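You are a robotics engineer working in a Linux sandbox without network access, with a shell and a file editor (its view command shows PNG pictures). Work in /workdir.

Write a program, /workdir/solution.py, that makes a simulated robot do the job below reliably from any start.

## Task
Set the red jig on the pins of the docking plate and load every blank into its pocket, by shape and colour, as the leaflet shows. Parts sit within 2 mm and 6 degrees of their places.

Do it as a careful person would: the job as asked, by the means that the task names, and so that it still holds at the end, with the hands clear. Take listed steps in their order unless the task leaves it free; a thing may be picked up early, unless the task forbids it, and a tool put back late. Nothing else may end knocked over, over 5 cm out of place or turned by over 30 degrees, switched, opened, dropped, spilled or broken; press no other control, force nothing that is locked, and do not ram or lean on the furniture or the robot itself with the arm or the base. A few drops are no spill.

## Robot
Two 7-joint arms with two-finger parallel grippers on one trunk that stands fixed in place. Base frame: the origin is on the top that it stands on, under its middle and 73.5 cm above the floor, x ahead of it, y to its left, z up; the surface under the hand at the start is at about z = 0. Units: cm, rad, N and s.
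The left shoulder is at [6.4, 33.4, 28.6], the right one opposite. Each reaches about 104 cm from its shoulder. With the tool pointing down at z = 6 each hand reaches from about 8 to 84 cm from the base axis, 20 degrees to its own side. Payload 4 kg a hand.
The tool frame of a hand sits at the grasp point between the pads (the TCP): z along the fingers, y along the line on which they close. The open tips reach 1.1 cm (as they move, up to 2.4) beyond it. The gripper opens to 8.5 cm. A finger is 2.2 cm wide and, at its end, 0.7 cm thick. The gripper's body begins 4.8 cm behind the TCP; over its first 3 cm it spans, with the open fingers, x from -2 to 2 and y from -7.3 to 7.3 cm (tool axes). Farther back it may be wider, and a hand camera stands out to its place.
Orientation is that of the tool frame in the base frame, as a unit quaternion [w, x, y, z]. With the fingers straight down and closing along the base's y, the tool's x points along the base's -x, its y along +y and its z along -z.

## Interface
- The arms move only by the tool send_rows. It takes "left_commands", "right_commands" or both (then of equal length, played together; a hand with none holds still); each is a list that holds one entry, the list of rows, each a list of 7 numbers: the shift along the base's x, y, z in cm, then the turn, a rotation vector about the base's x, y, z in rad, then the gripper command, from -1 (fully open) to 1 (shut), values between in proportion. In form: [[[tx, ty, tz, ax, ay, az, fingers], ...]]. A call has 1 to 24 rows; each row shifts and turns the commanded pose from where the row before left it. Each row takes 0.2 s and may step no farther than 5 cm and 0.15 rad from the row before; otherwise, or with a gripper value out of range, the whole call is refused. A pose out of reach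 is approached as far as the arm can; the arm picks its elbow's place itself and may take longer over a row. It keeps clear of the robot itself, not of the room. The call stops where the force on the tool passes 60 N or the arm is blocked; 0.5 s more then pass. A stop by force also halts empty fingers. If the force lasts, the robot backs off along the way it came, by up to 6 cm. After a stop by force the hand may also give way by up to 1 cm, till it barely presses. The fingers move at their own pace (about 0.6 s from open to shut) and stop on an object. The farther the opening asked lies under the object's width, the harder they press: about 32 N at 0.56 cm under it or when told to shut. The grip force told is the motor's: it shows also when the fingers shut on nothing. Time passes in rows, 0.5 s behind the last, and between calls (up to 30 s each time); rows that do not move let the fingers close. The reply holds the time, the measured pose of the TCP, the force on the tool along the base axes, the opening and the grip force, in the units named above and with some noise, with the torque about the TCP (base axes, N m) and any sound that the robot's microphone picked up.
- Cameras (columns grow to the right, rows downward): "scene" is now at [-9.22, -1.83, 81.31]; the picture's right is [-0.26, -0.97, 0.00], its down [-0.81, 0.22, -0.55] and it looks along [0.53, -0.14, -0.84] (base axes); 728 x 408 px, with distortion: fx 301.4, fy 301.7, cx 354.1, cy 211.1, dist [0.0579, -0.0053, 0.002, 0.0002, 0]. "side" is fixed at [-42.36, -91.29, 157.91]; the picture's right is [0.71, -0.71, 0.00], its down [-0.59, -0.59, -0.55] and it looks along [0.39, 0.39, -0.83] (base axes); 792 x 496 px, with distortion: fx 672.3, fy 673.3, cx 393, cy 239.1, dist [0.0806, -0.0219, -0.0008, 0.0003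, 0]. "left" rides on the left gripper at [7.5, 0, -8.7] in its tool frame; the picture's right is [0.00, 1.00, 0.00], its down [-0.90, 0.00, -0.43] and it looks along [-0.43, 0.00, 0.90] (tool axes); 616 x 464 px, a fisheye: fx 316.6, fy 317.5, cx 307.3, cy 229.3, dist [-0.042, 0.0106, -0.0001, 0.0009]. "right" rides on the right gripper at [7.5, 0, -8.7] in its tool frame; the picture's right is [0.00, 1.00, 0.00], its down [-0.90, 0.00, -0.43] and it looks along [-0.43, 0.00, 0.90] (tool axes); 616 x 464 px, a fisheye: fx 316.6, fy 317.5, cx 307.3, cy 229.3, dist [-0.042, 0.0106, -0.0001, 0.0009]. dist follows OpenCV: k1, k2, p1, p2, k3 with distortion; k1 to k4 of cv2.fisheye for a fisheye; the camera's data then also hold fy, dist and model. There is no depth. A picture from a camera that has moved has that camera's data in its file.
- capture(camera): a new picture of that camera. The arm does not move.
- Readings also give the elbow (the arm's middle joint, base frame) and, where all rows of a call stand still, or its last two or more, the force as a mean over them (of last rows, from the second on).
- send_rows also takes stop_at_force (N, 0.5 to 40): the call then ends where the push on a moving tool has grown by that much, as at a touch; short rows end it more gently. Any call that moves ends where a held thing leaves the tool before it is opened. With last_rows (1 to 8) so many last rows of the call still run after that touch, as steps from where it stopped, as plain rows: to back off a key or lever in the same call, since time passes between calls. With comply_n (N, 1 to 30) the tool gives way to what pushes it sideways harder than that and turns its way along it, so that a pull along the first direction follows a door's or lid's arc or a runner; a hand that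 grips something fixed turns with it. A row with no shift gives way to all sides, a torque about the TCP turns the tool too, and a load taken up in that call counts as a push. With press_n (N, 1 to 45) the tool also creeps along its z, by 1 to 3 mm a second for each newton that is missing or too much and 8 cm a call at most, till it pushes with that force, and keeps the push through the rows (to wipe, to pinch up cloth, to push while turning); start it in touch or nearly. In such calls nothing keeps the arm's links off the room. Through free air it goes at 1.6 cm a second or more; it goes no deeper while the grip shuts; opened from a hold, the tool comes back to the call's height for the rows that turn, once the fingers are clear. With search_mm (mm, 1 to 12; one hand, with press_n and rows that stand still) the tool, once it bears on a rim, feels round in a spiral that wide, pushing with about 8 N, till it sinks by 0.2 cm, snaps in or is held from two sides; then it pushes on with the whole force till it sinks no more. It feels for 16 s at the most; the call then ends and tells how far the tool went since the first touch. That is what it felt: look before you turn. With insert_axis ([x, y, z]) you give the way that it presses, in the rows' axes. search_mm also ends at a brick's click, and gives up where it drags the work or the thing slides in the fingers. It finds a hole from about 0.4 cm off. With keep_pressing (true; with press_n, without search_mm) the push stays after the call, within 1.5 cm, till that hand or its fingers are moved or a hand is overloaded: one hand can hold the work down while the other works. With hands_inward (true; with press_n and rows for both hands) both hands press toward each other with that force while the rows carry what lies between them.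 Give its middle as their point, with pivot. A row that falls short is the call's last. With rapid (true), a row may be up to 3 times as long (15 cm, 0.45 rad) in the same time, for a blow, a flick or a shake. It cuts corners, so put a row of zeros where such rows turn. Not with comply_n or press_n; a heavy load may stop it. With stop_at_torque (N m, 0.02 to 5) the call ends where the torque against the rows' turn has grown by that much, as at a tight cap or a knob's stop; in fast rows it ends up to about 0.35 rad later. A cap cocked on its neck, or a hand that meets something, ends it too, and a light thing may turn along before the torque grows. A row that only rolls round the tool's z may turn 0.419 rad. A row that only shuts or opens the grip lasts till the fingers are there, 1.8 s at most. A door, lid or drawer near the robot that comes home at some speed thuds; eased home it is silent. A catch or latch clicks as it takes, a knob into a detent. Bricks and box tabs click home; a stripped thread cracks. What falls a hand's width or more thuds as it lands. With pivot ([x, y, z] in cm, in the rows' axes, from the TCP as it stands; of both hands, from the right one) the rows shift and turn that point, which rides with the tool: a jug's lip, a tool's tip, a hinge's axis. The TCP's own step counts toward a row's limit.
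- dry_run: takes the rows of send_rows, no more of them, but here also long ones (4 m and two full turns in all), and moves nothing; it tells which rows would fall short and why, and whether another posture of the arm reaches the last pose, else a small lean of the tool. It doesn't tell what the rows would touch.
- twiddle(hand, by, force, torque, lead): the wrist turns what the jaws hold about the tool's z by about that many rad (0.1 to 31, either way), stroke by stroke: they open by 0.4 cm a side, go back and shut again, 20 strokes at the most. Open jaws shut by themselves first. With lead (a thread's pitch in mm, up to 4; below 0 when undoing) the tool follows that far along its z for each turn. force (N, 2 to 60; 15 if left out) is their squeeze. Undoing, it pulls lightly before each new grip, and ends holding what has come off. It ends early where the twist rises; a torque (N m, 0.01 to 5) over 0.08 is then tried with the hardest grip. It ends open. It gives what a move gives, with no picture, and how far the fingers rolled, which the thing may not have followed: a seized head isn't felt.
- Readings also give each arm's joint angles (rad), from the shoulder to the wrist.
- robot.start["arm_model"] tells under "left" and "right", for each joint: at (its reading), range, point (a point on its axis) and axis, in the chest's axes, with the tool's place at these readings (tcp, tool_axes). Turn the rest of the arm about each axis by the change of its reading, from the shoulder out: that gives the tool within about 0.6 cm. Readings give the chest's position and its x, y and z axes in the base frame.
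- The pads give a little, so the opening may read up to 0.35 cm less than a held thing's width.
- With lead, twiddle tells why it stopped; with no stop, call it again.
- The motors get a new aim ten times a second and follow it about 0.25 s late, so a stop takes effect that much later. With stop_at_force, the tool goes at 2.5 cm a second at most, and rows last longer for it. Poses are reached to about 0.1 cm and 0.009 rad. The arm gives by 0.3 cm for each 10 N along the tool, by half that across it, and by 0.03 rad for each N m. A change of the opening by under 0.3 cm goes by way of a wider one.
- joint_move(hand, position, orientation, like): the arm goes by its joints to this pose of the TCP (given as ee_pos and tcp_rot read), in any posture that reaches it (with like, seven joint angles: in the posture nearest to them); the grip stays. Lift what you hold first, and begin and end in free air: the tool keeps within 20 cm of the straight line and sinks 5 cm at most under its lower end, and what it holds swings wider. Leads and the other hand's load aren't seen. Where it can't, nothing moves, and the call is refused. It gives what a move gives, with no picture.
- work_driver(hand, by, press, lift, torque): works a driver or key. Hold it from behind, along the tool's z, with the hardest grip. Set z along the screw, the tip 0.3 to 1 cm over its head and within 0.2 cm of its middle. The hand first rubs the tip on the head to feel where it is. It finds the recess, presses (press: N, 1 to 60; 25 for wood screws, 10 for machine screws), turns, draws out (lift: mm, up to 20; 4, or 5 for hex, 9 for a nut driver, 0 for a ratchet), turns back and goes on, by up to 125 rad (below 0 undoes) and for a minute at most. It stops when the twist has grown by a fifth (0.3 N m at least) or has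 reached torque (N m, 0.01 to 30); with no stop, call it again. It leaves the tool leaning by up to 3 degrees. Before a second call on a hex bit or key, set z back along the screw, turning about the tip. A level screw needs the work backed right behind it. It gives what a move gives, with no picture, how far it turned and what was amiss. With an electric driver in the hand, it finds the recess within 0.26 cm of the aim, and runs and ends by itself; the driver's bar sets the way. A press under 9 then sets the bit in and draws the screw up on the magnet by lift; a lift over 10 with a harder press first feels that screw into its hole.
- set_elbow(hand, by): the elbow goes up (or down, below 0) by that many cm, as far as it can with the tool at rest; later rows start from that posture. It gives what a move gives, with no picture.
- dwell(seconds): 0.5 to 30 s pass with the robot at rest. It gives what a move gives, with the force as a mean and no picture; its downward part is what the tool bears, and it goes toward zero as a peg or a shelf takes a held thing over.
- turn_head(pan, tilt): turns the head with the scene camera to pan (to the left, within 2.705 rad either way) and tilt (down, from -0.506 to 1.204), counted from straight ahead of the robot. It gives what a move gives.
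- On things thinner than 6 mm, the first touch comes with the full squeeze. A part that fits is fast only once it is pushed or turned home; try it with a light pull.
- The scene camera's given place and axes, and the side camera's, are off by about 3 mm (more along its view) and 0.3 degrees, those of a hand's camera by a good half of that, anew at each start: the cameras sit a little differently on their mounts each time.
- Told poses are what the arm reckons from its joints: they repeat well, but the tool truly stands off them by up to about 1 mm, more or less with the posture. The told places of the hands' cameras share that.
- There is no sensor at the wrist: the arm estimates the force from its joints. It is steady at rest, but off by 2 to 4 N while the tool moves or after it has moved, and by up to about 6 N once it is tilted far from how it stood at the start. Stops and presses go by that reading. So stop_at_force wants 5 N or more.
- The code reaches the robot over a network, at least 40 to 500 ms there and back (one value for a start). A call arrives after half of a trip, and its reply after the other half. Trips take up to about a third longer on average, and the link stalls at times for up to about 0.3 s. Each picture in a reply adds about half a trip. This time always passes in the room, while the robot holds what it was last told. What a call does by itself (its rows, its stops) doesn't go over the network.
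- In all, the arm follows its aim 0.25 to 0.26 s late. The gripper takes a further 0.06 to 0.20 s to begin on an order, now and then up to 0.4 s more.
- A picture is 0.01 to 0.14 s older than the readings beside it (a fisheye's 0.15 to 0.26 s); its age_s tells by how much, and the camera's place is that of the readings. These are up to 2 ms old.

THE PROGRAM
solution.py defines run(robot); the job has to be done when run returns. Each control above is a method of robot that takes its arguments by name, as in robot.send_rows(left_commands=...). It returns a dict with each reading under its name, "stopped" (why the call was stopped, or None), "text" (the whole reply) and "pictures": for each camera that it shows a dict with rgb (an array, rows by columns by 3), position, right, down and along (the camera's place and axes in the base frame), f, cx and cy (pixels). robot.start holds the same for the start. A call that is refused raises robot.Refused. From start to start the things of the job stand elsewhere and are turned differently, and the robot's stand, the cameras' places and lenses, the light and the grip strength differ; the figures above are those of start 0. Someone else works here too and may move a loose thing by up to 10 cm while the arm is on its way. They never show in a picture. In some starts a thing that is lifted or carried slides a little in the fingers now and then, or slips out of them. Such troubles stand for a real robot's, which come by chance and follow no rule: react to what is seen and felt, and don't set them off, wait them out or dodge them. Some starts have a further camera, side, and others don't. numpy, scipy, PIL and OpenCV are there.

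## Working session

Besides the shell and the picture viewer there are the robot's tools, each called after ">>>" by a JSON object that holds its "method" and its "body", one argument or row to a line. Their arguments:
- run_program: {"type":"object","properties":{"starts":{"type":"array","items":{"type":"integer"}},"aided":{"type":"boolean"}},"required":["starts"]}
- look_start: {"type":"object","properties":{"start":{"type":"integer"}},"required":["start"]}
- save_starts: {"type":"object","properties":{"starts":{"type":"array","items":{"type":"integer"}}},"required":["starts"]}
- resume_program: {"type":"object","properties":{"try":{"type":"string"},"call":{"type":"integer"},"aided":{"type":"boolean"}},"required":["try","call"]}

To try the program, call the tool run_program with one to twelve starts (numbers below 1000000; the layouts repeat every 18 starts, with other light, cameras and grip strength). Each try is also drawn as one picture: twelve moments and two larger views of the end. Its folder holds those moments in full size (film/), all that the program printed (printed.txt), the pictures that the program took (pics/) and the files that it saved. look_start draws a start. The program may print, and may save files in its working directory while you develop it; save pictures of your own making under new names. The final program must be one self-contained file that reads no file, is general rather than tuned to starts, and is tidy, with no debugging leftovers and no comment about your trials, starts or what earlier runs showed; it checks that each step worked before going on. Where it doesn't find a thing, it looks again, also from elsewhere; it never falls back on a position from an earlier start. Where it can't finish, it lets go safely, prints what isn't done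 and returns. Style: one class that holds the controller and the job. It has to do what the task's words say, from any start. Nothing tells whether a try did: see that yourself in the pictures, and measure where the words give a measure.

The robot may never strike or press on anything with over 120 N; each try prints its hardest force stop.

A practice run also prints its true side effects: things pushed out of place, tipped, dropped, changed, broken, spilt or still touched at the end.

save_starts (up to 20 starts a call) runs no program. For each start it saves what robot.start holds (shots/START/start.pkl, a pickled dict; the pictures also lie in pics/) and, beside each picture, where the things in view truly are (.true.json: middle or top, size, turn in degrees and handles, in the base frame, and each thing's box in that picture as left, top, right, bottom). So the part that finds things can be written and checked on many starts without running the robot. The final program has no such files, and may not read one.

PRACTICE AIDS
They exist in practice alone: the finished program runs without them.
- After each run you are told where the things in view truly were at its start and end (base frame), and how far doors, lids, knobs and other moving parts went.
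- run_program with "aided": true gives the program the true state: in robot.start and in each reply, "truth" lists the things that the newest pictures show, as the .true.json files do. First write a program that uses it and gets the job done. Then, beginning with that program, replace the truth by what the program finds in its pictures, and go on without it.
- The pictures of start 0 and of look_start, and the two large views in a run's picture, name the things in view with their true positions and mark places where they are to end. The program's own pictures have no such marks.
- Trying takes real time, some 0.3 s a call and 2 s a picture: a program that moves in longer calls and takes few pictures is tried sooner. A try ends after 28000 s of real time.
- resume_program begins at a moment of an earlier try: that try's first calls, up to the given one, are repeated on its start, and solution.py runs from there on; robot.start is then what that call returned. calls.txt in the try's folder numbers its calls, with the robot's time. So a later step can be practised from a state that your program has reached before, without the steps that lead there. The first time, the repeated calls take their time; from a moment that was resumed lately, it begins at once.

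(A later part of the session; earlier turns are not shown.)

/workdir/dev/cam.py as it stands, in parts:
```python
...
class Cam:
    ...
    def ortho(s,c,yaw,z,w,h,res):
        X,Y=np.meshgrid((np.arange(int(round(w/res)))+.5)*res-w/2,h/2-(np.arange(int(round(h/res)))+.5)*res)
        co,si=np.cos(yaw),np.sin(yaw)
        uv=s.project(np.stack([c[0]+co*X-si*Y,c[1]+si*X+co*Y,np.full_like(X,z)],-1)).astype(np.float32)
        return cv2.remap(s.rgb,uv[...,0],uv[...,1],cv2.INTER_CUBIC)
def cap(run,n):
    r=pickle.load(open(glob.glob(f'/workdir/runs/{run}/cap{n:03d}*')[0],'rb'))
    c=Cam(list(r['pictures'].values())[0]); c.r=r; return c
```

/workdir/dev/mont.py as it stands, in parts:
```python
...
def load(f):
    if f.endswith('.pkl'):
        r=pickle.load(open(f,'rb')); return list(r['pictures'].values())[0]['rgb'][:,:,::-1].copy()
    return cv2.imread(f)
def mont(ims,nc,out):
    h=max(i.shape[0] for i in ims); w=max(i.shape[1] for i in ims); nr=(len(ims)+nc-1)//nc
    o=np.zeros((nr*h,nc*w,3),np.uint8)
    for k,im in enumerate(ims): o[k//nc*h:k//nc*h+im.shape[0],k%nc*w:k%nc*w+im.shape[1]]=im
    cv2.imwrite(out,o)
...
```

View /workdir/dev/s1.png

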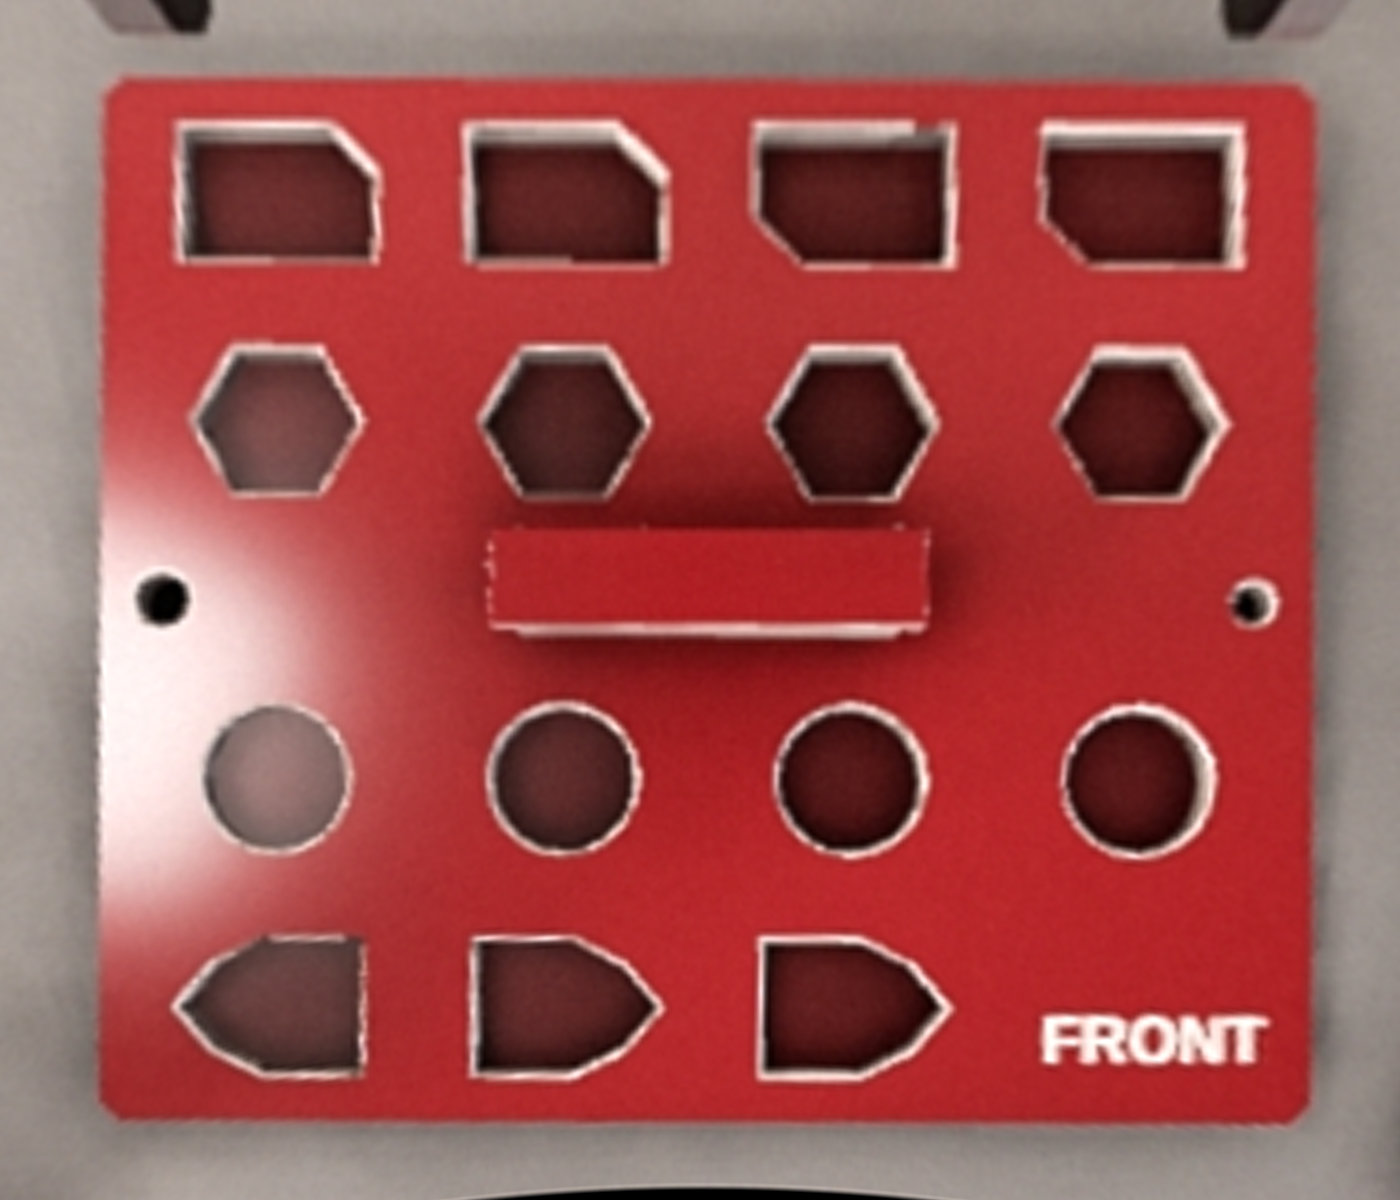

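```bash
cd /workdir; cat >> dev/cam.py <<'E'
import json
def shot(i):
    s=pickle.load(open(f'/workdir/shots/{i}/start.pkl','rb')); T={}
    for f in glob.glob(f'/workdir/shots/{i}/pics/*.true.json'):
        for t in json.load(open(f))['things']: T[(t['name'],tuple(t['centre']))]=t
    return s,list(T.values())
E
python3 - <<'E'
import sys; sys.path.insert(0,'dev')
from cam import *; from mont import mont
ims=[]
for i in range(18):
    s,T=shot(i); j=[t for t in T if 'jig' in t['name']][0]
    for c in ('side','left'):
        ims.append(Cam(s['pictures'][c]).ortho(j['centre'],np.radians(j['yaw']),.8,27,23,0.1)[:,:,::-1])
mont(ims,6,'dev/s1.png')
# table frame guess through scene picture
ims=[]
for i in range(18):
    s,T=shot(i)
    o=Cam(s['pictures']['scene']).ortho([30,0],-np.pi/2,0.3,150,100,0.33)[:,:,::-1].copy()
    cv2.putText(o,str(i),(5,25),0,0.9,(0,255,0),2)
    ims.append(o)
mont(ims,4,'dev/s2.png')
E
```

```text
(no output)
```

View /workdir/dev/s1.png

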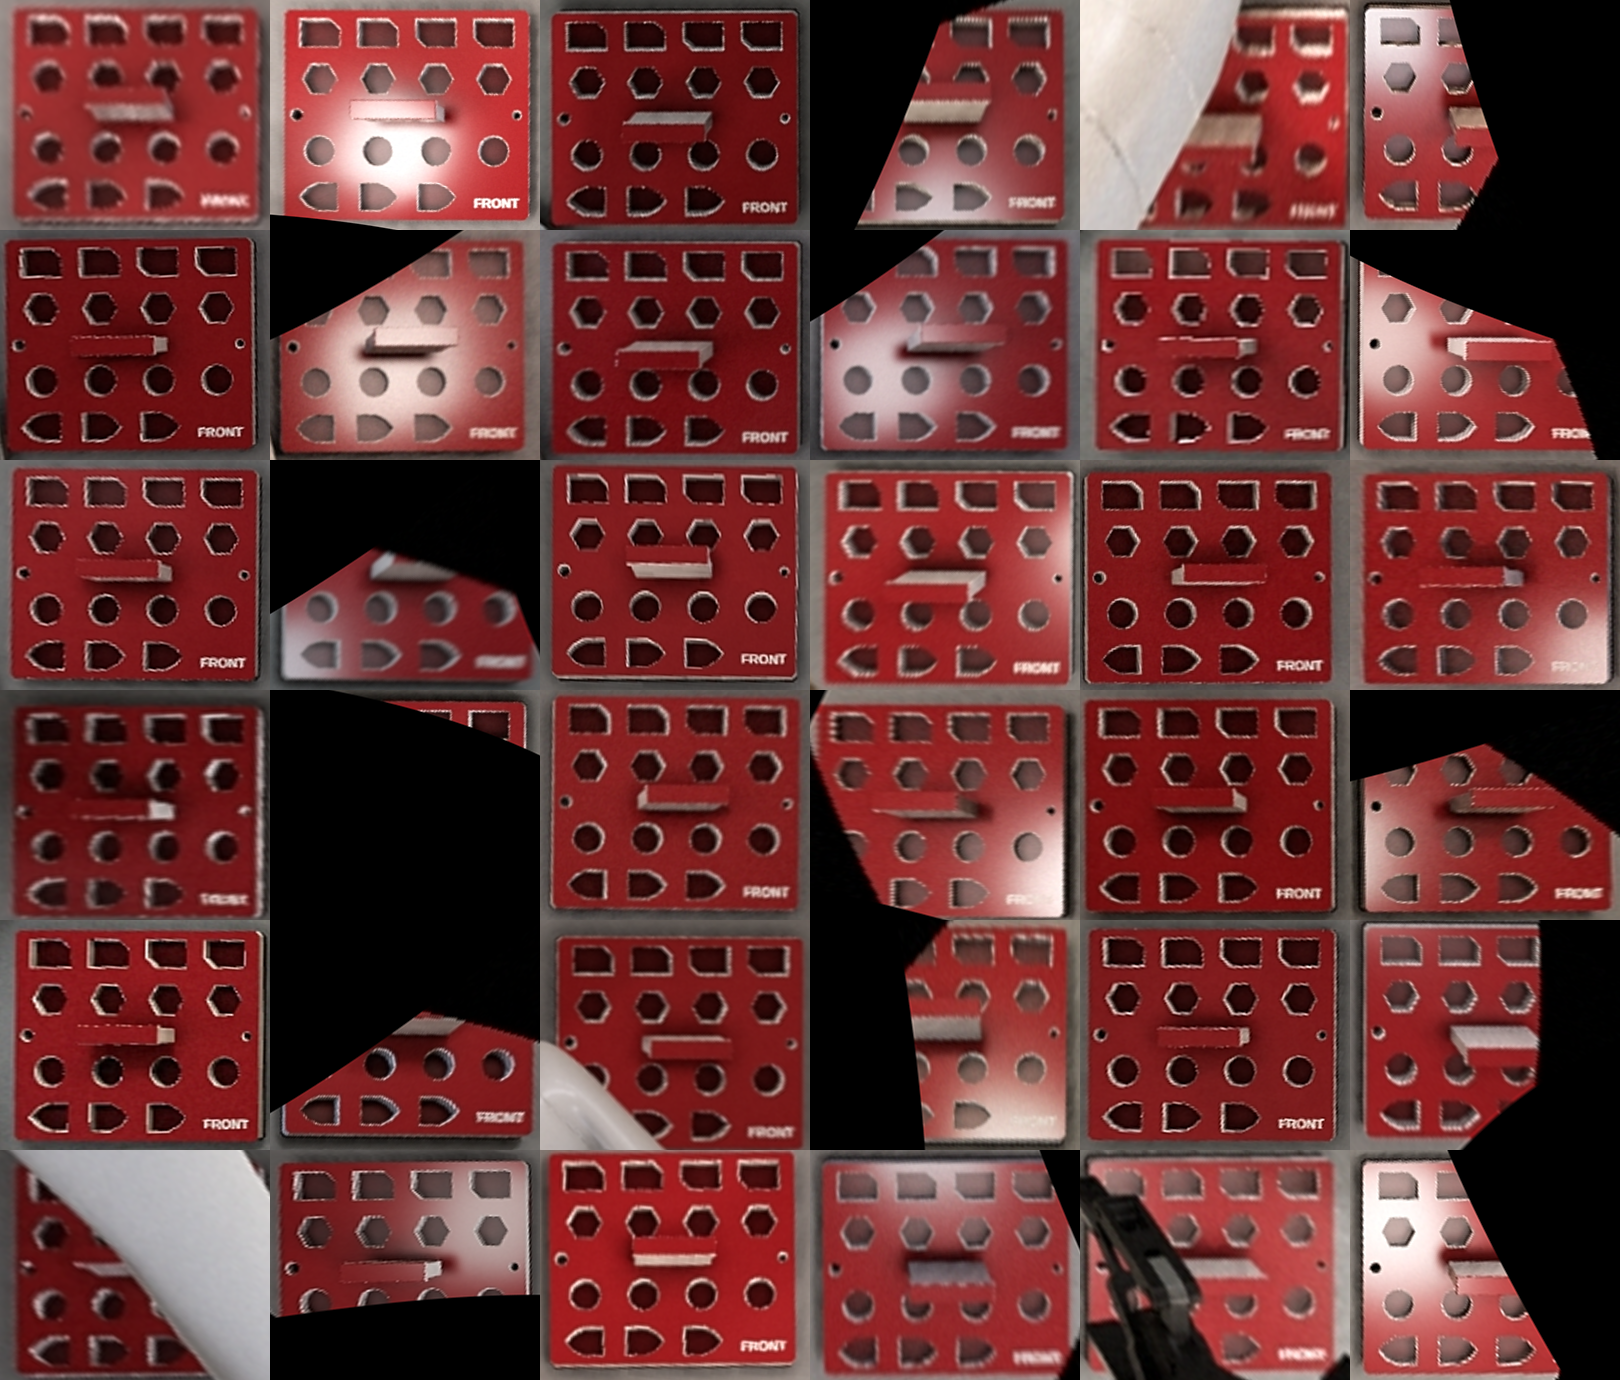

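View /workdir/dev/s2.png

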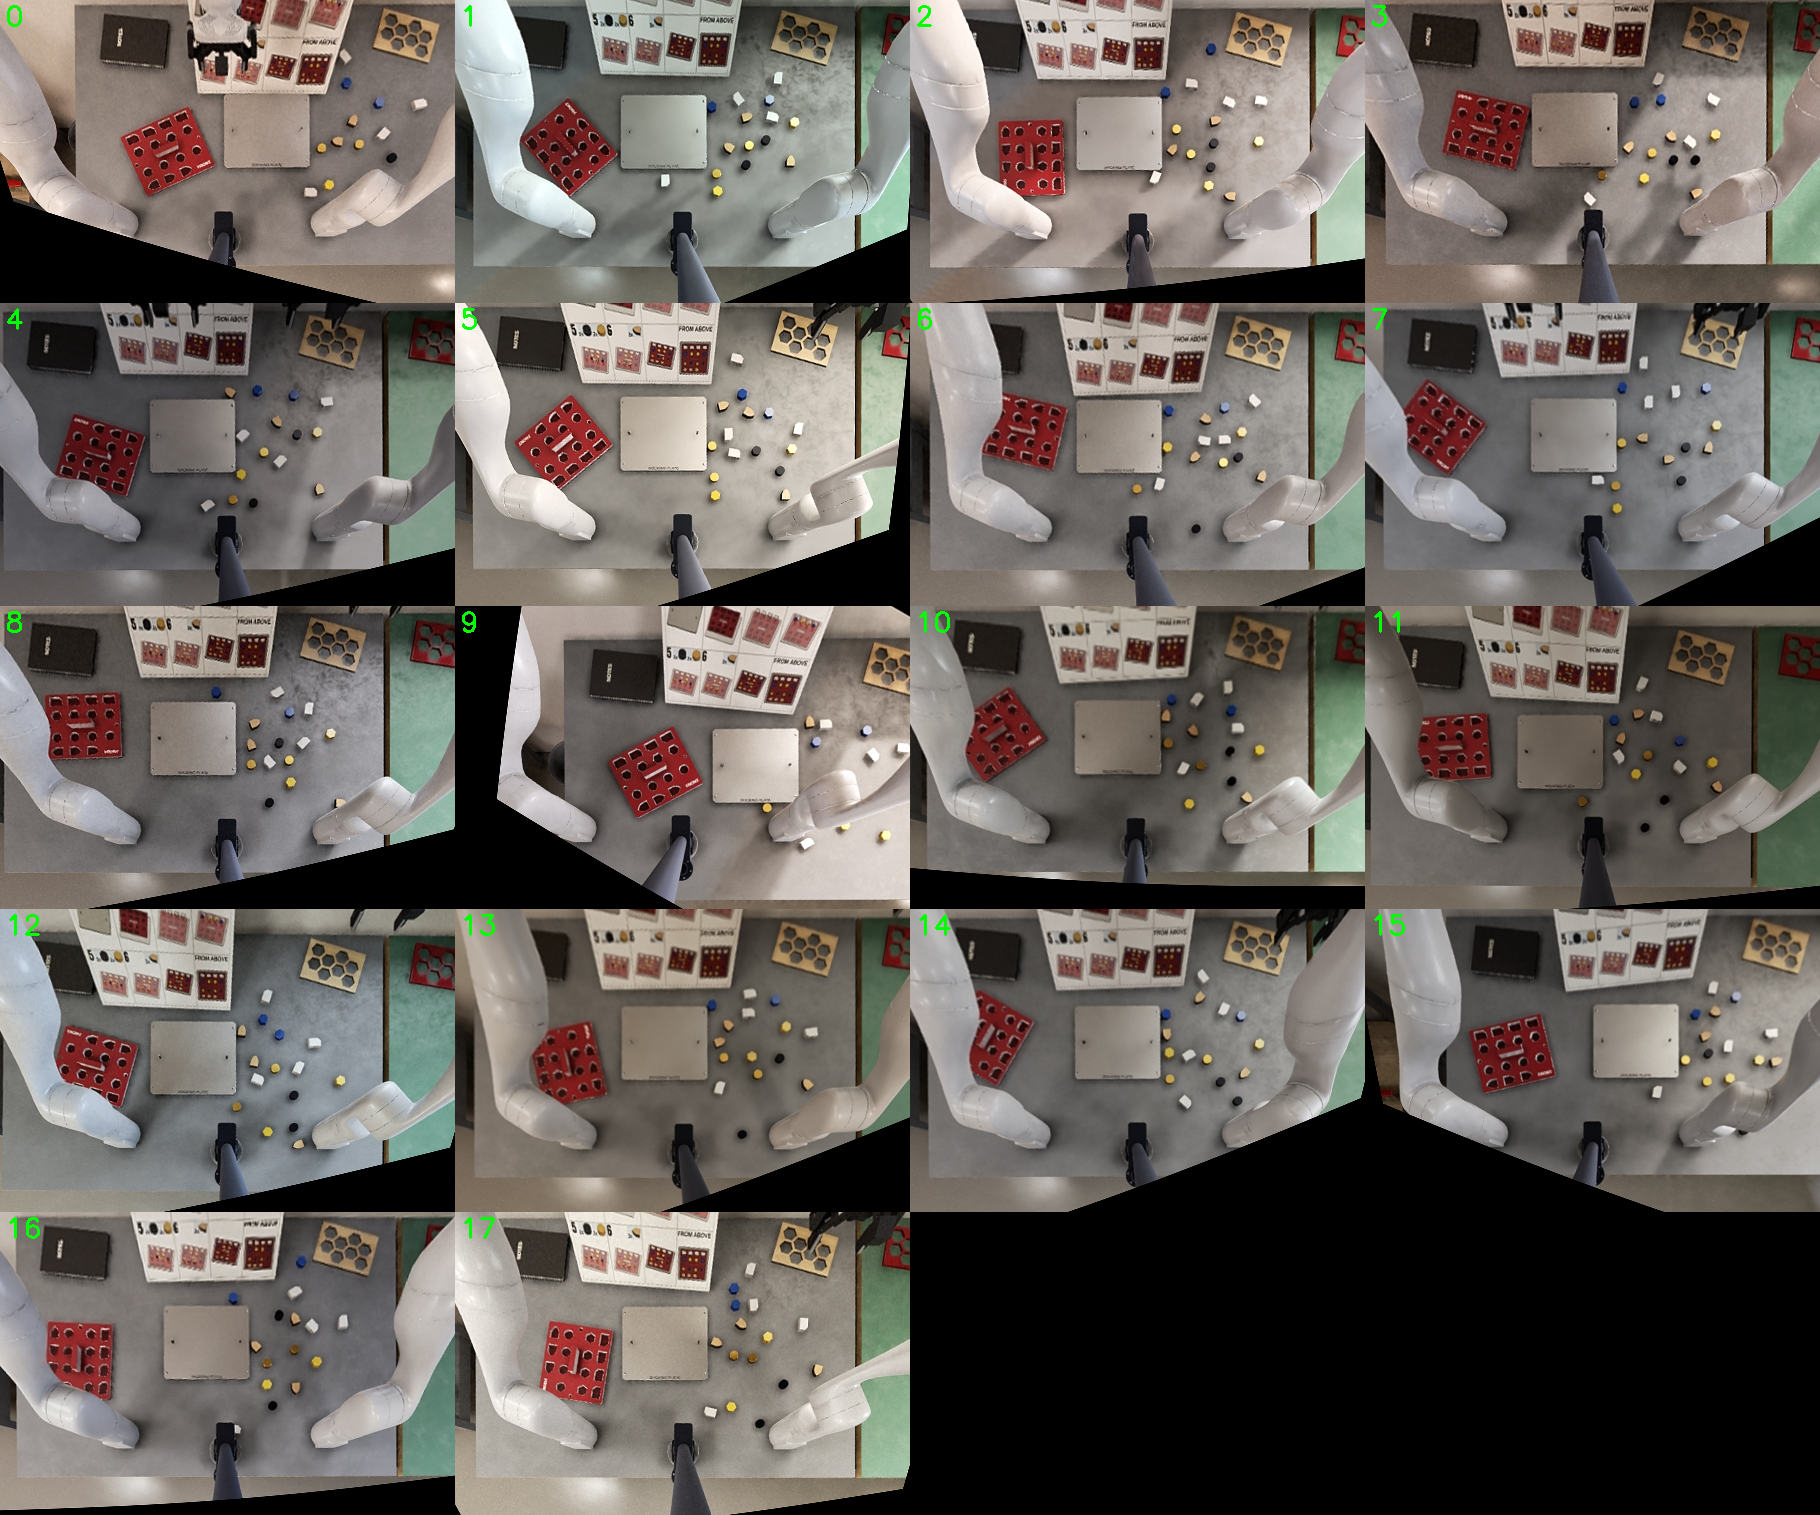

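```bash
cd /workdir; python3 - <<'E'
import sys; sys.path.insert(0,'dev')
from cam import *; from mont import mont
# panel centres in the ortho sheet (px), 0.33 cm/px
pc=[(315,68),(713,48),(1149,52),(1628,43),(232,357),(697,360),(1186,368),(1612,348),(253,652),(783,688),(1171,653),(1603,680),(216,984),(716,961),(1168,962),(1673,956),(259,1252),(696,1259)]
ims=[]
for i,(u,v) in enumerate(pc):
    s,T=shot(i); u-=455*(i%4); v-=303*(i//4)
    c=[30+50-v*.33,75-u*.33]
    a=Cam(s['pictures']['scene']).ortho(c,-np.pi/2,0.3,15,15,0.06)[:,:,::-1].copy()
    cv2.putText(a,str(i),(5,25),0,0.9,(0,255,0),2); ims.append(a)
mont(ims,6,'dev/s1.png')
c=cap('003_start0',16); im=c.rgb[200:380,240:520,::-1][::-1,::-1]
cv2.imwrite('dev/s2.png',cv2.resize(im,None,fx=5,fy=5,interpolation=cv2.INTER_CUBIC))
E
```

```text
(no output)
```

View /workdir/dev/s1.png

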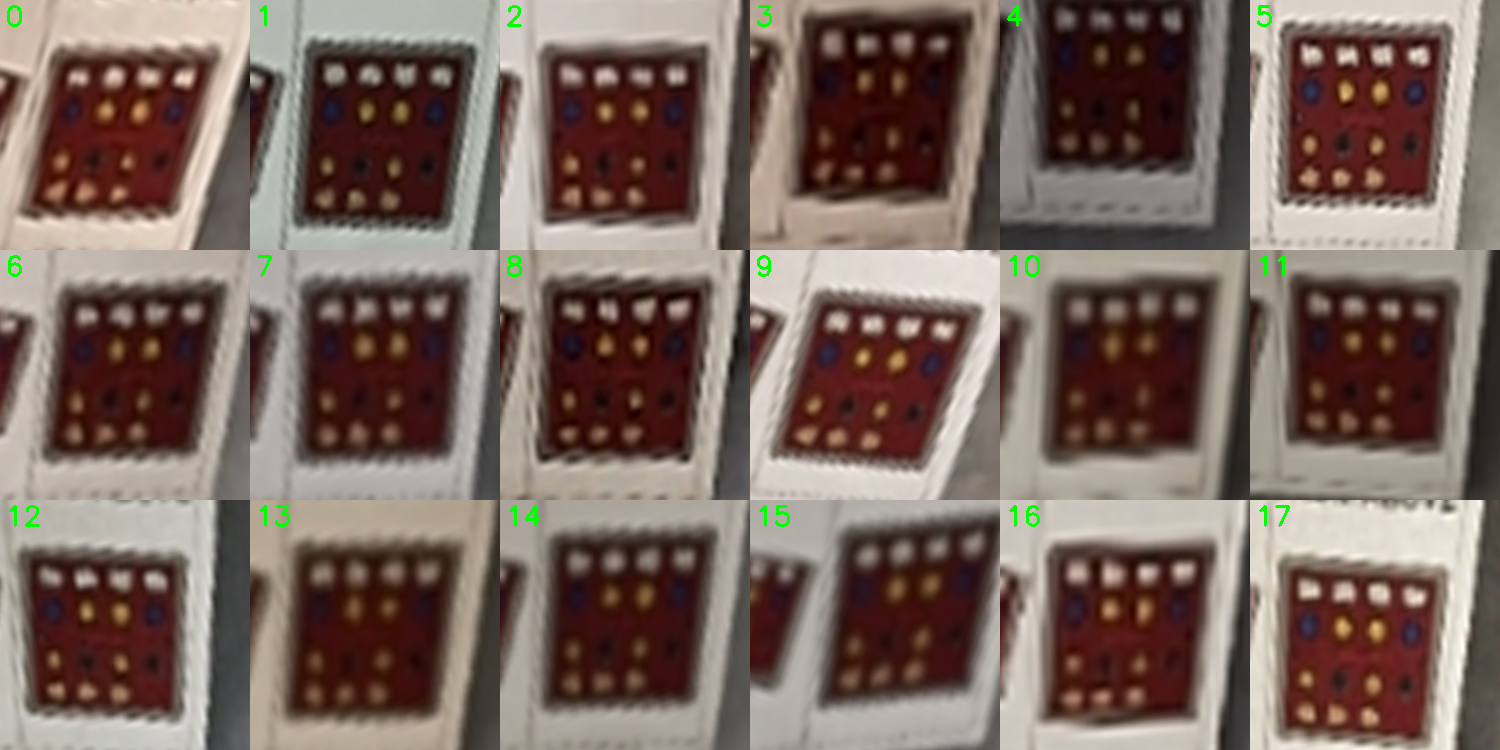

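View /workdir/dev/s2.png

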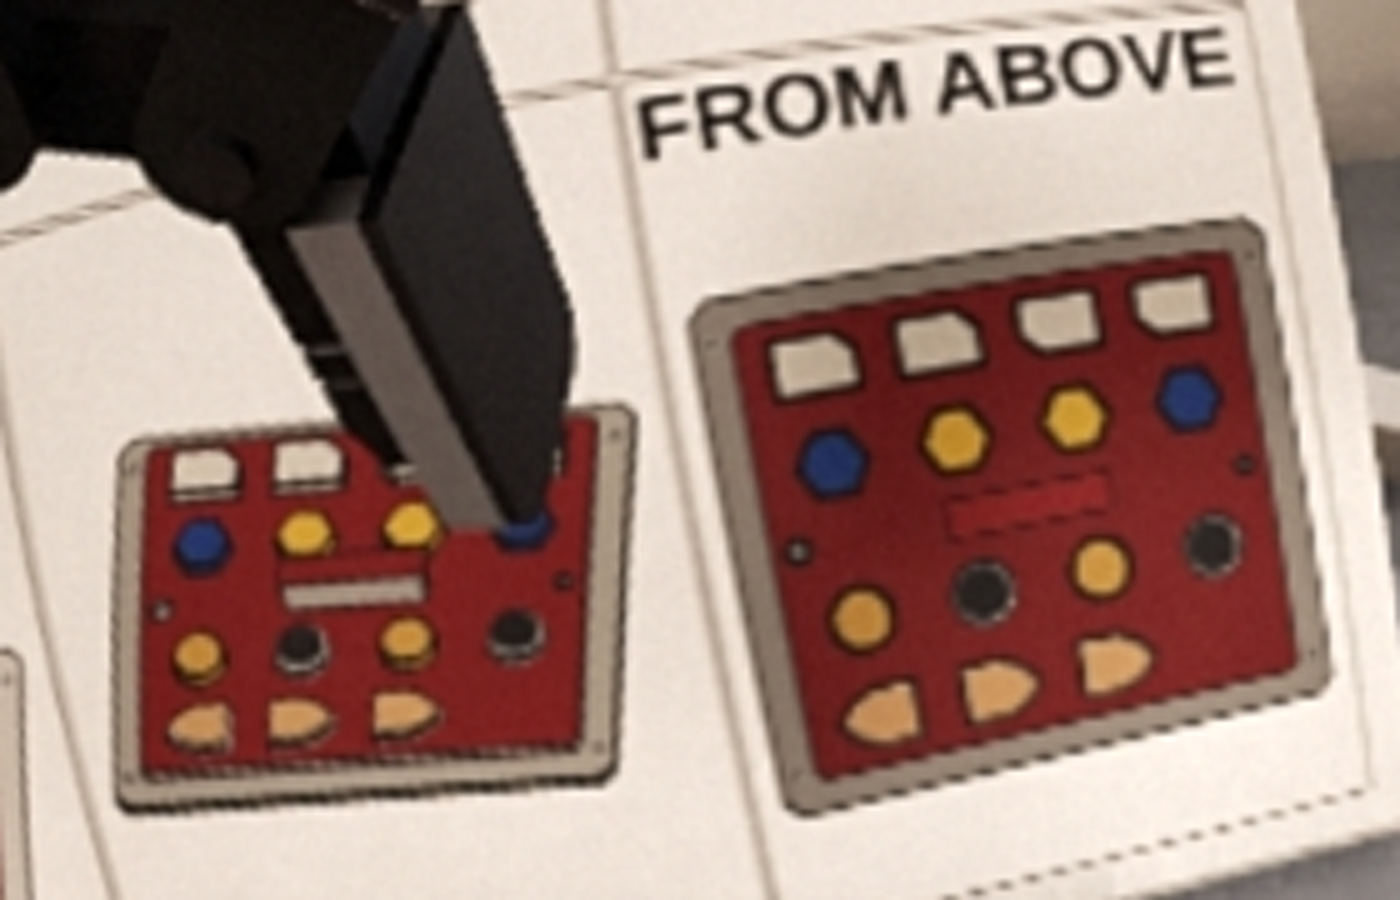

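>>> {"method": "save_starts", "body": {
  "starts": [18,19,27,34,1000,5003,77777,123456,200016,999999]
}}

```text
shots/18: start.pkl, pics/000_scene.true.json, pics/000_right.true.json, pics/000_left.true.json, pics/000_side.true.json
shots/19: start.pkl, pics/000_scene.true.json, pics/000_right.true.json, pics/000_left.true.json, pics/000_side.true.json
shots/27: start.pkl, pics/000_scene.true.json, pics/000_right.true.json, pics/000_left.true.json, pics/000_side.true.json
shots/34: start.pkl, pics/000_scene.true.json, pics/000_right.true.json, pics/000_left.true.json, pics/000_side.true.json
shots/1000: start.pkl, pics/000_scene.true.json, pics/000_right.true.json, pics/000_left.true.json, pics/000_side.true.json
shots/5003: start.pkl, pics/000_scene.true.json, pics/000_right.true.json, pics/000_left.true.json, pics/000_side.true.json
shots/77777: start.pkl, pics/000_scene.true.json, pics/000_right.true.json, pics/000_left.true.json, pics/000_side.true.json
shots/123456: start.pkl, pics/000_scene.true.json, pics/000_right.true.json, pics/000_left.true.json, pics/000_side.true.json
shots/200016: start.pkl, pics/000_scene.true.json, pics/000_right.true.json, pics/000_left.true.json, pics/000_side.true.json
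shots/999999: start.pkl, pics/000_scene.true.json, pics/000_right.true.json, pics/000_left.true.json, pics/000_side.true.json
```

```bash
cd /workdir; python3 - <<'E'
import sys; sys.path.insert(0,'dev')
from cam import *
for i in range(18):
    s,T=shot(i)
    B=[t for t in T if 'blank' in t['name']]
    for t in B:
        c=np.array(t['centre'][:2])
        if np.hypot(*c)<17 or np.hypot(*(c-[6,-33]))<17: print(i,t['name'],t['centre'],t['yaw'],'mast %.1f rbase %.1f'%(np.hypot(*c),np.hypot(*(c-[6,-33]))))
    P=np.array([t['centre'][:2] for t in B]); D=np.linalg.norm(P[:,None]-P[None],axis=2)+np.eye(15)*99
    print('   ',i,'min gap',D.min().round(1))
E
```

```text
0 white name blank [15.7, -28.2, 0.7] -90.0 mast 32.3 rbase 10.8
0 yellow hexagon blank [18.1, -34.2, 0.7] -102.0 mast 38.7 rbase 12.2
0 black round blank [16.5, -42.4, 0.7] 142.0 mast 45.5 rbase 14.1
    0 min gap 5.5
    1 min gap 5.6
2 yellow hexagon blank [18.7, -23.2, 0.7] 169.0 mast 29.8 rbase 16.0
2 beech shield blank [15.3, -30.0, 0.7] 81.0 mast 33.7 rbase 9.8
    2 min gap 6.1
3 white name blank [13.2, 1.3, 0.7] 47.0 mast 13.3 rbase 35.0
3 beech shield blank [15.3, -33.8, 0.7] -61.0 mast 37.1 rbase 9.3
    3 min gap 6.0
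4 white name blank [13.2, 6.1, 0.7] -55.0 mast 14.5 rbase 39.8
4 black round blank [13.9, -8.9, 0.7] 115.0 mast 16.5 rbase 25.4
4 gold round blank [14.9, -2.2, 0.7] 124.0 mast 15.1 rbase 32.1
4 beech shield blank [18.5, -30.4, 0.7] 18.0 mast 35.6 rbase 12.8
    4 min gap 6.0
5 beech shield blank [16.2, -33.7, 0.7] 0.0 mast 37.4 rbase 10.2
    5 min gap 6.0
6 black round blank [5.5, -19.3, 0.7] -108.0 mast 20.1 rbase 13.7
    6 min gap 5.4
7 yellow hexagon blank [12.0, -8.2, 0.7] 111.0 mast 14.5 rbase 25.5
7 black round blank [21.2, -29.3, 0.7] -167.0 mast 36.2 rbase 15.6
    7 min gap 6.1
8 beech shield blank [14.7, -37.4, 0.7] -92.0 mast 40.2 rbase 9.7
    8 min gap 5.9
9 white name blank [0.6, -40.7, 0.7] -59.0 mast 40.7 rbase 9.4
9 gold round blank [12.1, -27.6, 0.7] 0.0 mast 30.1 rbase 8.1
9 beech shield blank [16.0, -42.2, 0.7] -138.0 mast 45.1 rbase 13.6
    9 min gap 5.3
10 black round blank [21.6, -31.4, 0.7] -106.0 mast 38.1 rbase 15.7
10 beech shield blank [16.0, -36.4, 0.7] -135.0 mast 39.8 rbase 10.6
    10 min gap 5.6
11 black round blank [6.3, -16.8, 0.7] 84.0 mast 17.9 rbase 16.2
11 gold round blank [14.6, 3.6, 0.7] 118.0 mast 15.0 rbase 37.6
11 black round blank [15.4, -23.2, 0.7] 97.0 mast 27.8 rbase 13.6
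11 beech shield blank [19.3, -40.3, 0.7] -147.0 mast 44.7 rbase 15.2
    11 min gap 5.8
12 yellow hexagon blank [6.8, -13.5, 0.7] -152.0 mast 15.1 rbase 19.5
12 black round blank [8.4, -22.1, 0.7] -85.0 mast 23.6 rbase 11.2
12 gold round blank [14.9, -3.4, 0.7] -87.0 mast 15.3 rbase 30.9
12 black round blank [18.9, -22.1, 0.7] -99.0 mast 29.1 rbase 16.9
12 beech shield blank [2.5, -23.4, 0.7] 111.0 mast 23.5 rbase 10.2
    12 min gap 6.0
13 black round blank [6.1, -19.4, 0.7] -64.0 mast 20.3 rbase 13.6
    13 min gap 5.2
14 black round blank [16.5, -33.3, 0.7] 47.0 mast 37.2 rbase 10.5
    14 min gap 5.8
15 black round blank [6.5, -49.4, 0.7] 104.0 mast 49.8 rbase 16.4
    15 min gap 5.8
16 white name blank [7.5, -3.2, 0.7] -97.0 mast 8.2 rbase 29.8
    16 min gap 5.2
17 white name blank [13.4, -8.9, 0.7] 77.0 mast 16.1 rbase 25.2
17 black round blank [9.7, -25.2, 0.7] 52.0 mast 27.0 rbase 8.6
17 black round blank [22.6, -32.9, 0.7] 101.0 mast 39.9 rbase 16.6
    17 min gap 5.4
```

```bash
cd /workdir; python3 - <<'E'
import sys; sys.path.insert(0,'dev')
from cam import *; from mont import mont
for i in (18,19,27,34,1000,5003,77777,123456,200016,999999):
    s,T=shot(i); s0,T0=shot(i%18)
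    k=lambda T:sorted((t['name'],tuple(t['centre']),t['yaw']) for t in T)
    print(i,i%18,k(T)==k(T0),[t for t in k(T) if 'jig' in t[0]],[t for t in k(T0) if 'jig' in t[0]],s['left_ee_pos'],s0['left_ee_pos'],s['right_ee_pos'],s0['right_ee_pos'],s['head pan, tilt'],s0['head pan, tilt'],{c:(p['rgb'].shape,p['f']) for c,p in s['pictures'].items()})
for i in range(18):
    s,T=shot(i); print(i,{c:(p['rgb'].shape[:2],p['f'],p['cx'],p['cy'],p['model']) for c,p in s['pictures'].items() if c!='right'}, s['pictures']['left']['position']-np.array(s['left_ee_pos']), s['pictures']['scene']['position'])
ims=[Cam(shot(i)[0]['pictures']['side']).rgb[:,:,::-1] for i in (16,9,12,34)]
mont(ims,2,'dev/s1.png')
E
```

```text
18 0 True [('red jig', (29.3, 18.4, 1.7), -66.0)] [('red jig', (29.3, 18.4, 1.7), -66.0)] [45.34, -7.56, 35.16] [37.61, -0.6, 24.19] [40.03, -58.4, 34.75] [42.04, -64.23, 24.87] [-0.227, 1.07] [-0.264, 0.991] {'scene': ((408, 728, 3), 340.0), 'right': ((464, 616, 3), 316.6), 'left': ((464, 616, 3), 316.6), 'side': ((496, 792, 3), 672.3)}
19 1 True [('red jig', (30.9, 37.0, 1.7), 41.0)] [('red jig', (30.9, 37.0, 1.7), 41.0)] [54.1, 5.42, 33.73] [54.29, 1.63, 32.64] [41.54, -40.75, 29.96] [53.78, -47.59, 25.79] [-0.019, 1.025] [0.353, 1.201] {'scene': ((408, 728, 3), 251.7), 'right': ((464, 616, 3), 316.6), 'left': ((464, 616, 3), 316.6), 'side': ((496, 792, 3), 672.3)}
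27 9 True [('red jig', (24.0, 8.8, 1.7), -62.0)] [('red jig', (24.0, 8.8, 1.7), -62.0)] [54.32, -1.24, 28.11] [54.15, -4.3, 31.27] [6.5, -80.12, 26.2] [6.44, -80.18, 25.91] [-0.442, 1.169] [-0.51, 1.169] {'scene': ((408, 728, 3), 325.2), 'right': ((464, 616, 3), 316.6), 'left': ((464, 616, 3), 316.6), 'side': ((496, 792, 3), 585.1)}
34 16 True [('red jig', (30.0, 47.7, 1.7), 177.0)] [('red jig', (30.0, 47.7, 1.7), 177.0)] [36.69, 8.38, 33.05] [45.36, 7.51, 34.6] [52.92, -38.38, 25.47] [54.72, -44.12, 25.44] [0.234, 1.141] [0.077, 1.004] {'scene': ((408, 728, 3), 306.6), 'right': ((464, 616, 3), 316.6), 'left': ((464, 616, 3), 316.6), 'side': ((496, 792, 3), 672.3)}
1000 10 True [('red jig', (36.8, 45.4, 1.7), -55.0)] [('red jig', (36.8, 45.4, 1.7), -55.0)] [45.49, 6.61, 27.12] [54.15, 4.46, 31.46] [43.9, -31.98, 28.46] [47.11, -34.08, 31.03] [0.038, 1.152] [-0.04, 0.974] {'scene': ((408, 728, 3), 306.0), 'right': ((464, 616, 3), 316.6), 'left': ((464, 616, 3), 316.6), 'side': ((496, 792, 3), 672.3)}
5003 17 True [('red jig', (29.6, 35.3, 1.7), 171.0)] [('red jig', (29.6, 35.3, 1.7), 171.0)] [45.06, 9.25, 26.29] [54.21, 3.55, 34.06] [43.97, -31.96, 29.36] [35.61, -29.11, 33.85] [-0.031, 1.07] [0.119, 1.196] {'scene': ((408, 728, 3), 308.6), 'right': ((464, 616, 3), 316.6), 'left': ((464, 616, 3), 316.6), 'side': ((496, 792, 3), 672.3)}
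77777 17 True [('red jig', (29.6, 35.3, 1.7), 171.0)] [('red jig', (29.6, 35.3, 1.7), 171.0)] [54.32, 2.19, 33.73] [54.21, 3.55, 34.06] [43.78, -32.18, 29.34] [35.61, -29.11, 33.85] [-0.134, 0.932] [0.119, 1.196] {'scene': ((408, 728, 3), 256.4), 'right': ((464, 616, 3), 316.6), 'left': ((464, 616, 3), 316.6), 'side': ((496, 792, 3), 520.2)}
123456 12 True [('red jig', (27.9, 43.6, 1.7), 75.0)] [('red jig', (27.9, 43.6, 1.7), 75.0)] [43.66, 14.4, 29.94] [53.79, 7.64, 28.9] [46.79, -27.68, 35.13] [44.78, -30.75, 30.21] [0.152, 1.152] [0.202, 1.108] {'scene': ((408, 728, 3), 262.8), 'right': ((464, 616, 3), 316.6), 'left': ((464, 616, 3), 316.6), 'side': ((496, 792, 3), 625.8)}
200016 0 True [('red jig', (29.3, 18.4, 1.7), -66.0)] [('red jig', (29.3, 18.4, 1.7), -66.0)] [53.48, -9.56, 25.19] [37.61, -0.6, 24.19] [49.41, -52.22, 30.63] [42.04, -64.23, 24.87] [-0.435, 1.066] [-0.264, 0.991] {'scene': ((408, 728, 3), 344.0), 'right': ((464, 616, 3), 316.6), 'left': ((464, 616, 3), 316.6), 'side': ((496, 792, 3), 672.3)}
999999 9 True [('red jig', (24.0, 8.8, 1.7), -62.0)] [('red jig', (24.0, 8.8, 1.7), -62.0)] [37.39, -3.91, 32.9] [54.15, -4.3, 31.27] [6.47, -80.19, 28.29] [6.44, -80.18, 25.91] [-0.438, 1.162] [-0.51, 1.169] {'scene': ((408, 728, 3), 310.6), 'right': ((464, 616, 3), 316.6), 'left': ((464, 616, 3), 316.6), 'side': ((496, 792, 3), 492.2)}
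0 {'scene': ((408, 728), 301.4, 354.1, 211.1, 'radial'), 'left': ((464, 616), 316.6, 307.3, 229.3, 'fisheye'), 'side': ((496, 792), 672.3, 393.0, 239.1, 'radial')} [-7.56  0.06  8.69] [-9.22 -1.83 81.31]
1 {'scene': ((408, 728), 315.3, 354.1, 211.1, 'radial'), 'left': ((464, 616), 316.6, 307.3, 229.3, 'fisheye'), 'side': ((496, 792), 506.7, 393.0, 239.1, 'radial')} [-7.55  0.04  8.7 ] [-10.75   1.93  80.  ]
2 {'scene': ((408, 728), 310.4, 354.1, 211.1, 'radial'), 'left': ((464, 616), 316.6, 307.3, 229.3, 'fisheye'), 'side': ((496, 792), 672.3, 393.0, 239.1, 'radial')} [-7.55 -0.04  8.7 ] [-9.61  0.65 80.69]
3 {'scene': ((408, 728), 245.2, 354.1, 211.1, 'radial'), 'left': ((464, 616), 316.6, 307.3, 229.3, 'fisheye'), 'side': ((496, 792), 467.8, 393.0, 239.1, 'radial')} [-7.44 -0.02  8.68] [-10.43   0.56  79.99]
4 {'scene': ((408, 728), 295.0, 354.1, 211.1, 'radial'), 'left': ((464, 616), 316.6, 307.3, 229.3, 'fisheye'), 'side': ((496, 792), 539.5, 393.0, 239.1, 'radial')} [-7.48 -0.03  8.66] [-9.82  1.25 80.59]
5 {'scene': ((408, 728), 347.3, 354.1, 211.1, 'radial'), 'left': ((464, 616), 316.6, 307.3, 229.3, 'fisheye'), 'side': ((496, 792), 672.3, 393.0, 239.1, 'radial')} [-7.56  0.05  8.69] [-10.35   1.73  80.25]
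6 {'scene': ((408, 728), 253.4, 354.1, 211.1, 'radial'), 'left': ((464, 616), 316.6, 307.3, 229.3, 'fisheye'), 'side': ((496, 792), 458.6, 393.0, 239.1, 'radial')} [-7.5  -0.06  8.68] [-10.68   1.7   80.  ]
7 {'scene': ((408, 728), 249.2, 354.1, 211.1, 'radial'), 'left': ((464, 616), 316.6, 307.3, 229.3, 'fisheye'), 'side': ((496, 792), 625.8, 393.0, 239.1, 'radial')} [-7.52 -0.09  8.67] [-10.35   2.51  80.48]
8 {'scene': ((408, 728), 309.7, 354.1, 211.1, 'radial'), 'left': ((464, 616), 316.6, 307.3, 229.3, 'fisheye'), 'side': ((496, 792), 524.7, 393.0, 239.1, 'radial')} [-7.57  0.06  8.69] [-9.45  1.36 80.97]
9 {'scene': ((408, 728), 339.5, 354.1, 211.1, 'radial'), 'left': ((464, 616), 316.6, 307.3, 229.3, 'fisheye'), 'side': ((496, 792), 502.6, 393.0, 239.1, 'radial')} [-7.46  0.04  8.69] [-10.93  -2.85  80.17]
10 {'scene': ((408, 728), 260.5, 354.1, 211.1, 'radial'), 'left': ((464, 616), 316.6, 307.3, 229.3, 'fisheye'), 'side': ((496, 792), 565.4, 393.0, 239.1, 'radial')} [-7.56 -0.03  8.71] [-8.88 -0.28 81.44]
11 {'scene': ((408, 728), 297.6, 354.1, 211.1, 'radial'), 'left': ((464, 616), 316.6, 307.3, 229.3, 'fisheye'), 'side': ((496, 792), 641.2, 393.0, 239.1, 'radial')} [-7.46  0.05  8.69] [-9.84  0.42 80.48]
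12 {'scene': ((408, 728), 321.2, 354.1, 211.1, 'radial'), 'left': ((464, 616), 316.6, 307.3, 229.3, 'fisheye'), 'side': ((496, 792), 661.7, 393.0, 239.1, 'radial')} [-7.59  0.    8.68] [-9.88  1.25 80.54]
13 {'scene': ((408, 728), 254.4, 354.1, 211.1, 'radial'), 'left': ((464, 616), 316.6, 307.3, 229.3, 'fisheye'), 'side': ((496, 792), 672.3, 393.0, 239.1, 'radial')} [-7.53 -0.06  8.7 ] [-9.61  2.23 81.04]
14 {'scene': ((408, 728), 292.1, 354.1, 211.1, 'radial'), 'left': ((464, 616), 316.6, 307.3, 229.3, 'fisheye'), 'side': ((496, 792), 544.4, 393.0, 239.1, 'radial')} [-7.54 -0.05  8.67] [-9.62  2.34 81.07]
15 {'scene': ((408, 728), 299.7, 354.1, 211.1, 'radial'), 'left': ((464, 616), 316.6, 307.3, 229.3, 'fisheye'), 'side': ((496, 792), 626.9, 393.0, 239.1, 'radial')} [-7.45  0.02  8.67] [-9.67 -2.32 81.02]
16 {'scene': ((408, 728), 255.7, 354.1, 211.1, 'radial'), 'left': ((464, 616), 316.6, 307.3, 229.3, 'fisheye'), 'side': ((496, 792), 621.1, 393.0, 239.1, 'radial')} [-7.49  0.05  8.68] [-9.08  0.53 81.23]
17 {'scene': ((408, 728), 338.2, 354.1, 211.1, 'radial'), 'left': ((464, 616), 316.6, 307.3, 229.3, 'fisheye'), 'side': ((496, 792), 526.0, 393.0, 239.1, 'radial')} [-7.49  0.09  8.68] [-10.42   0.66  80.02]
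```

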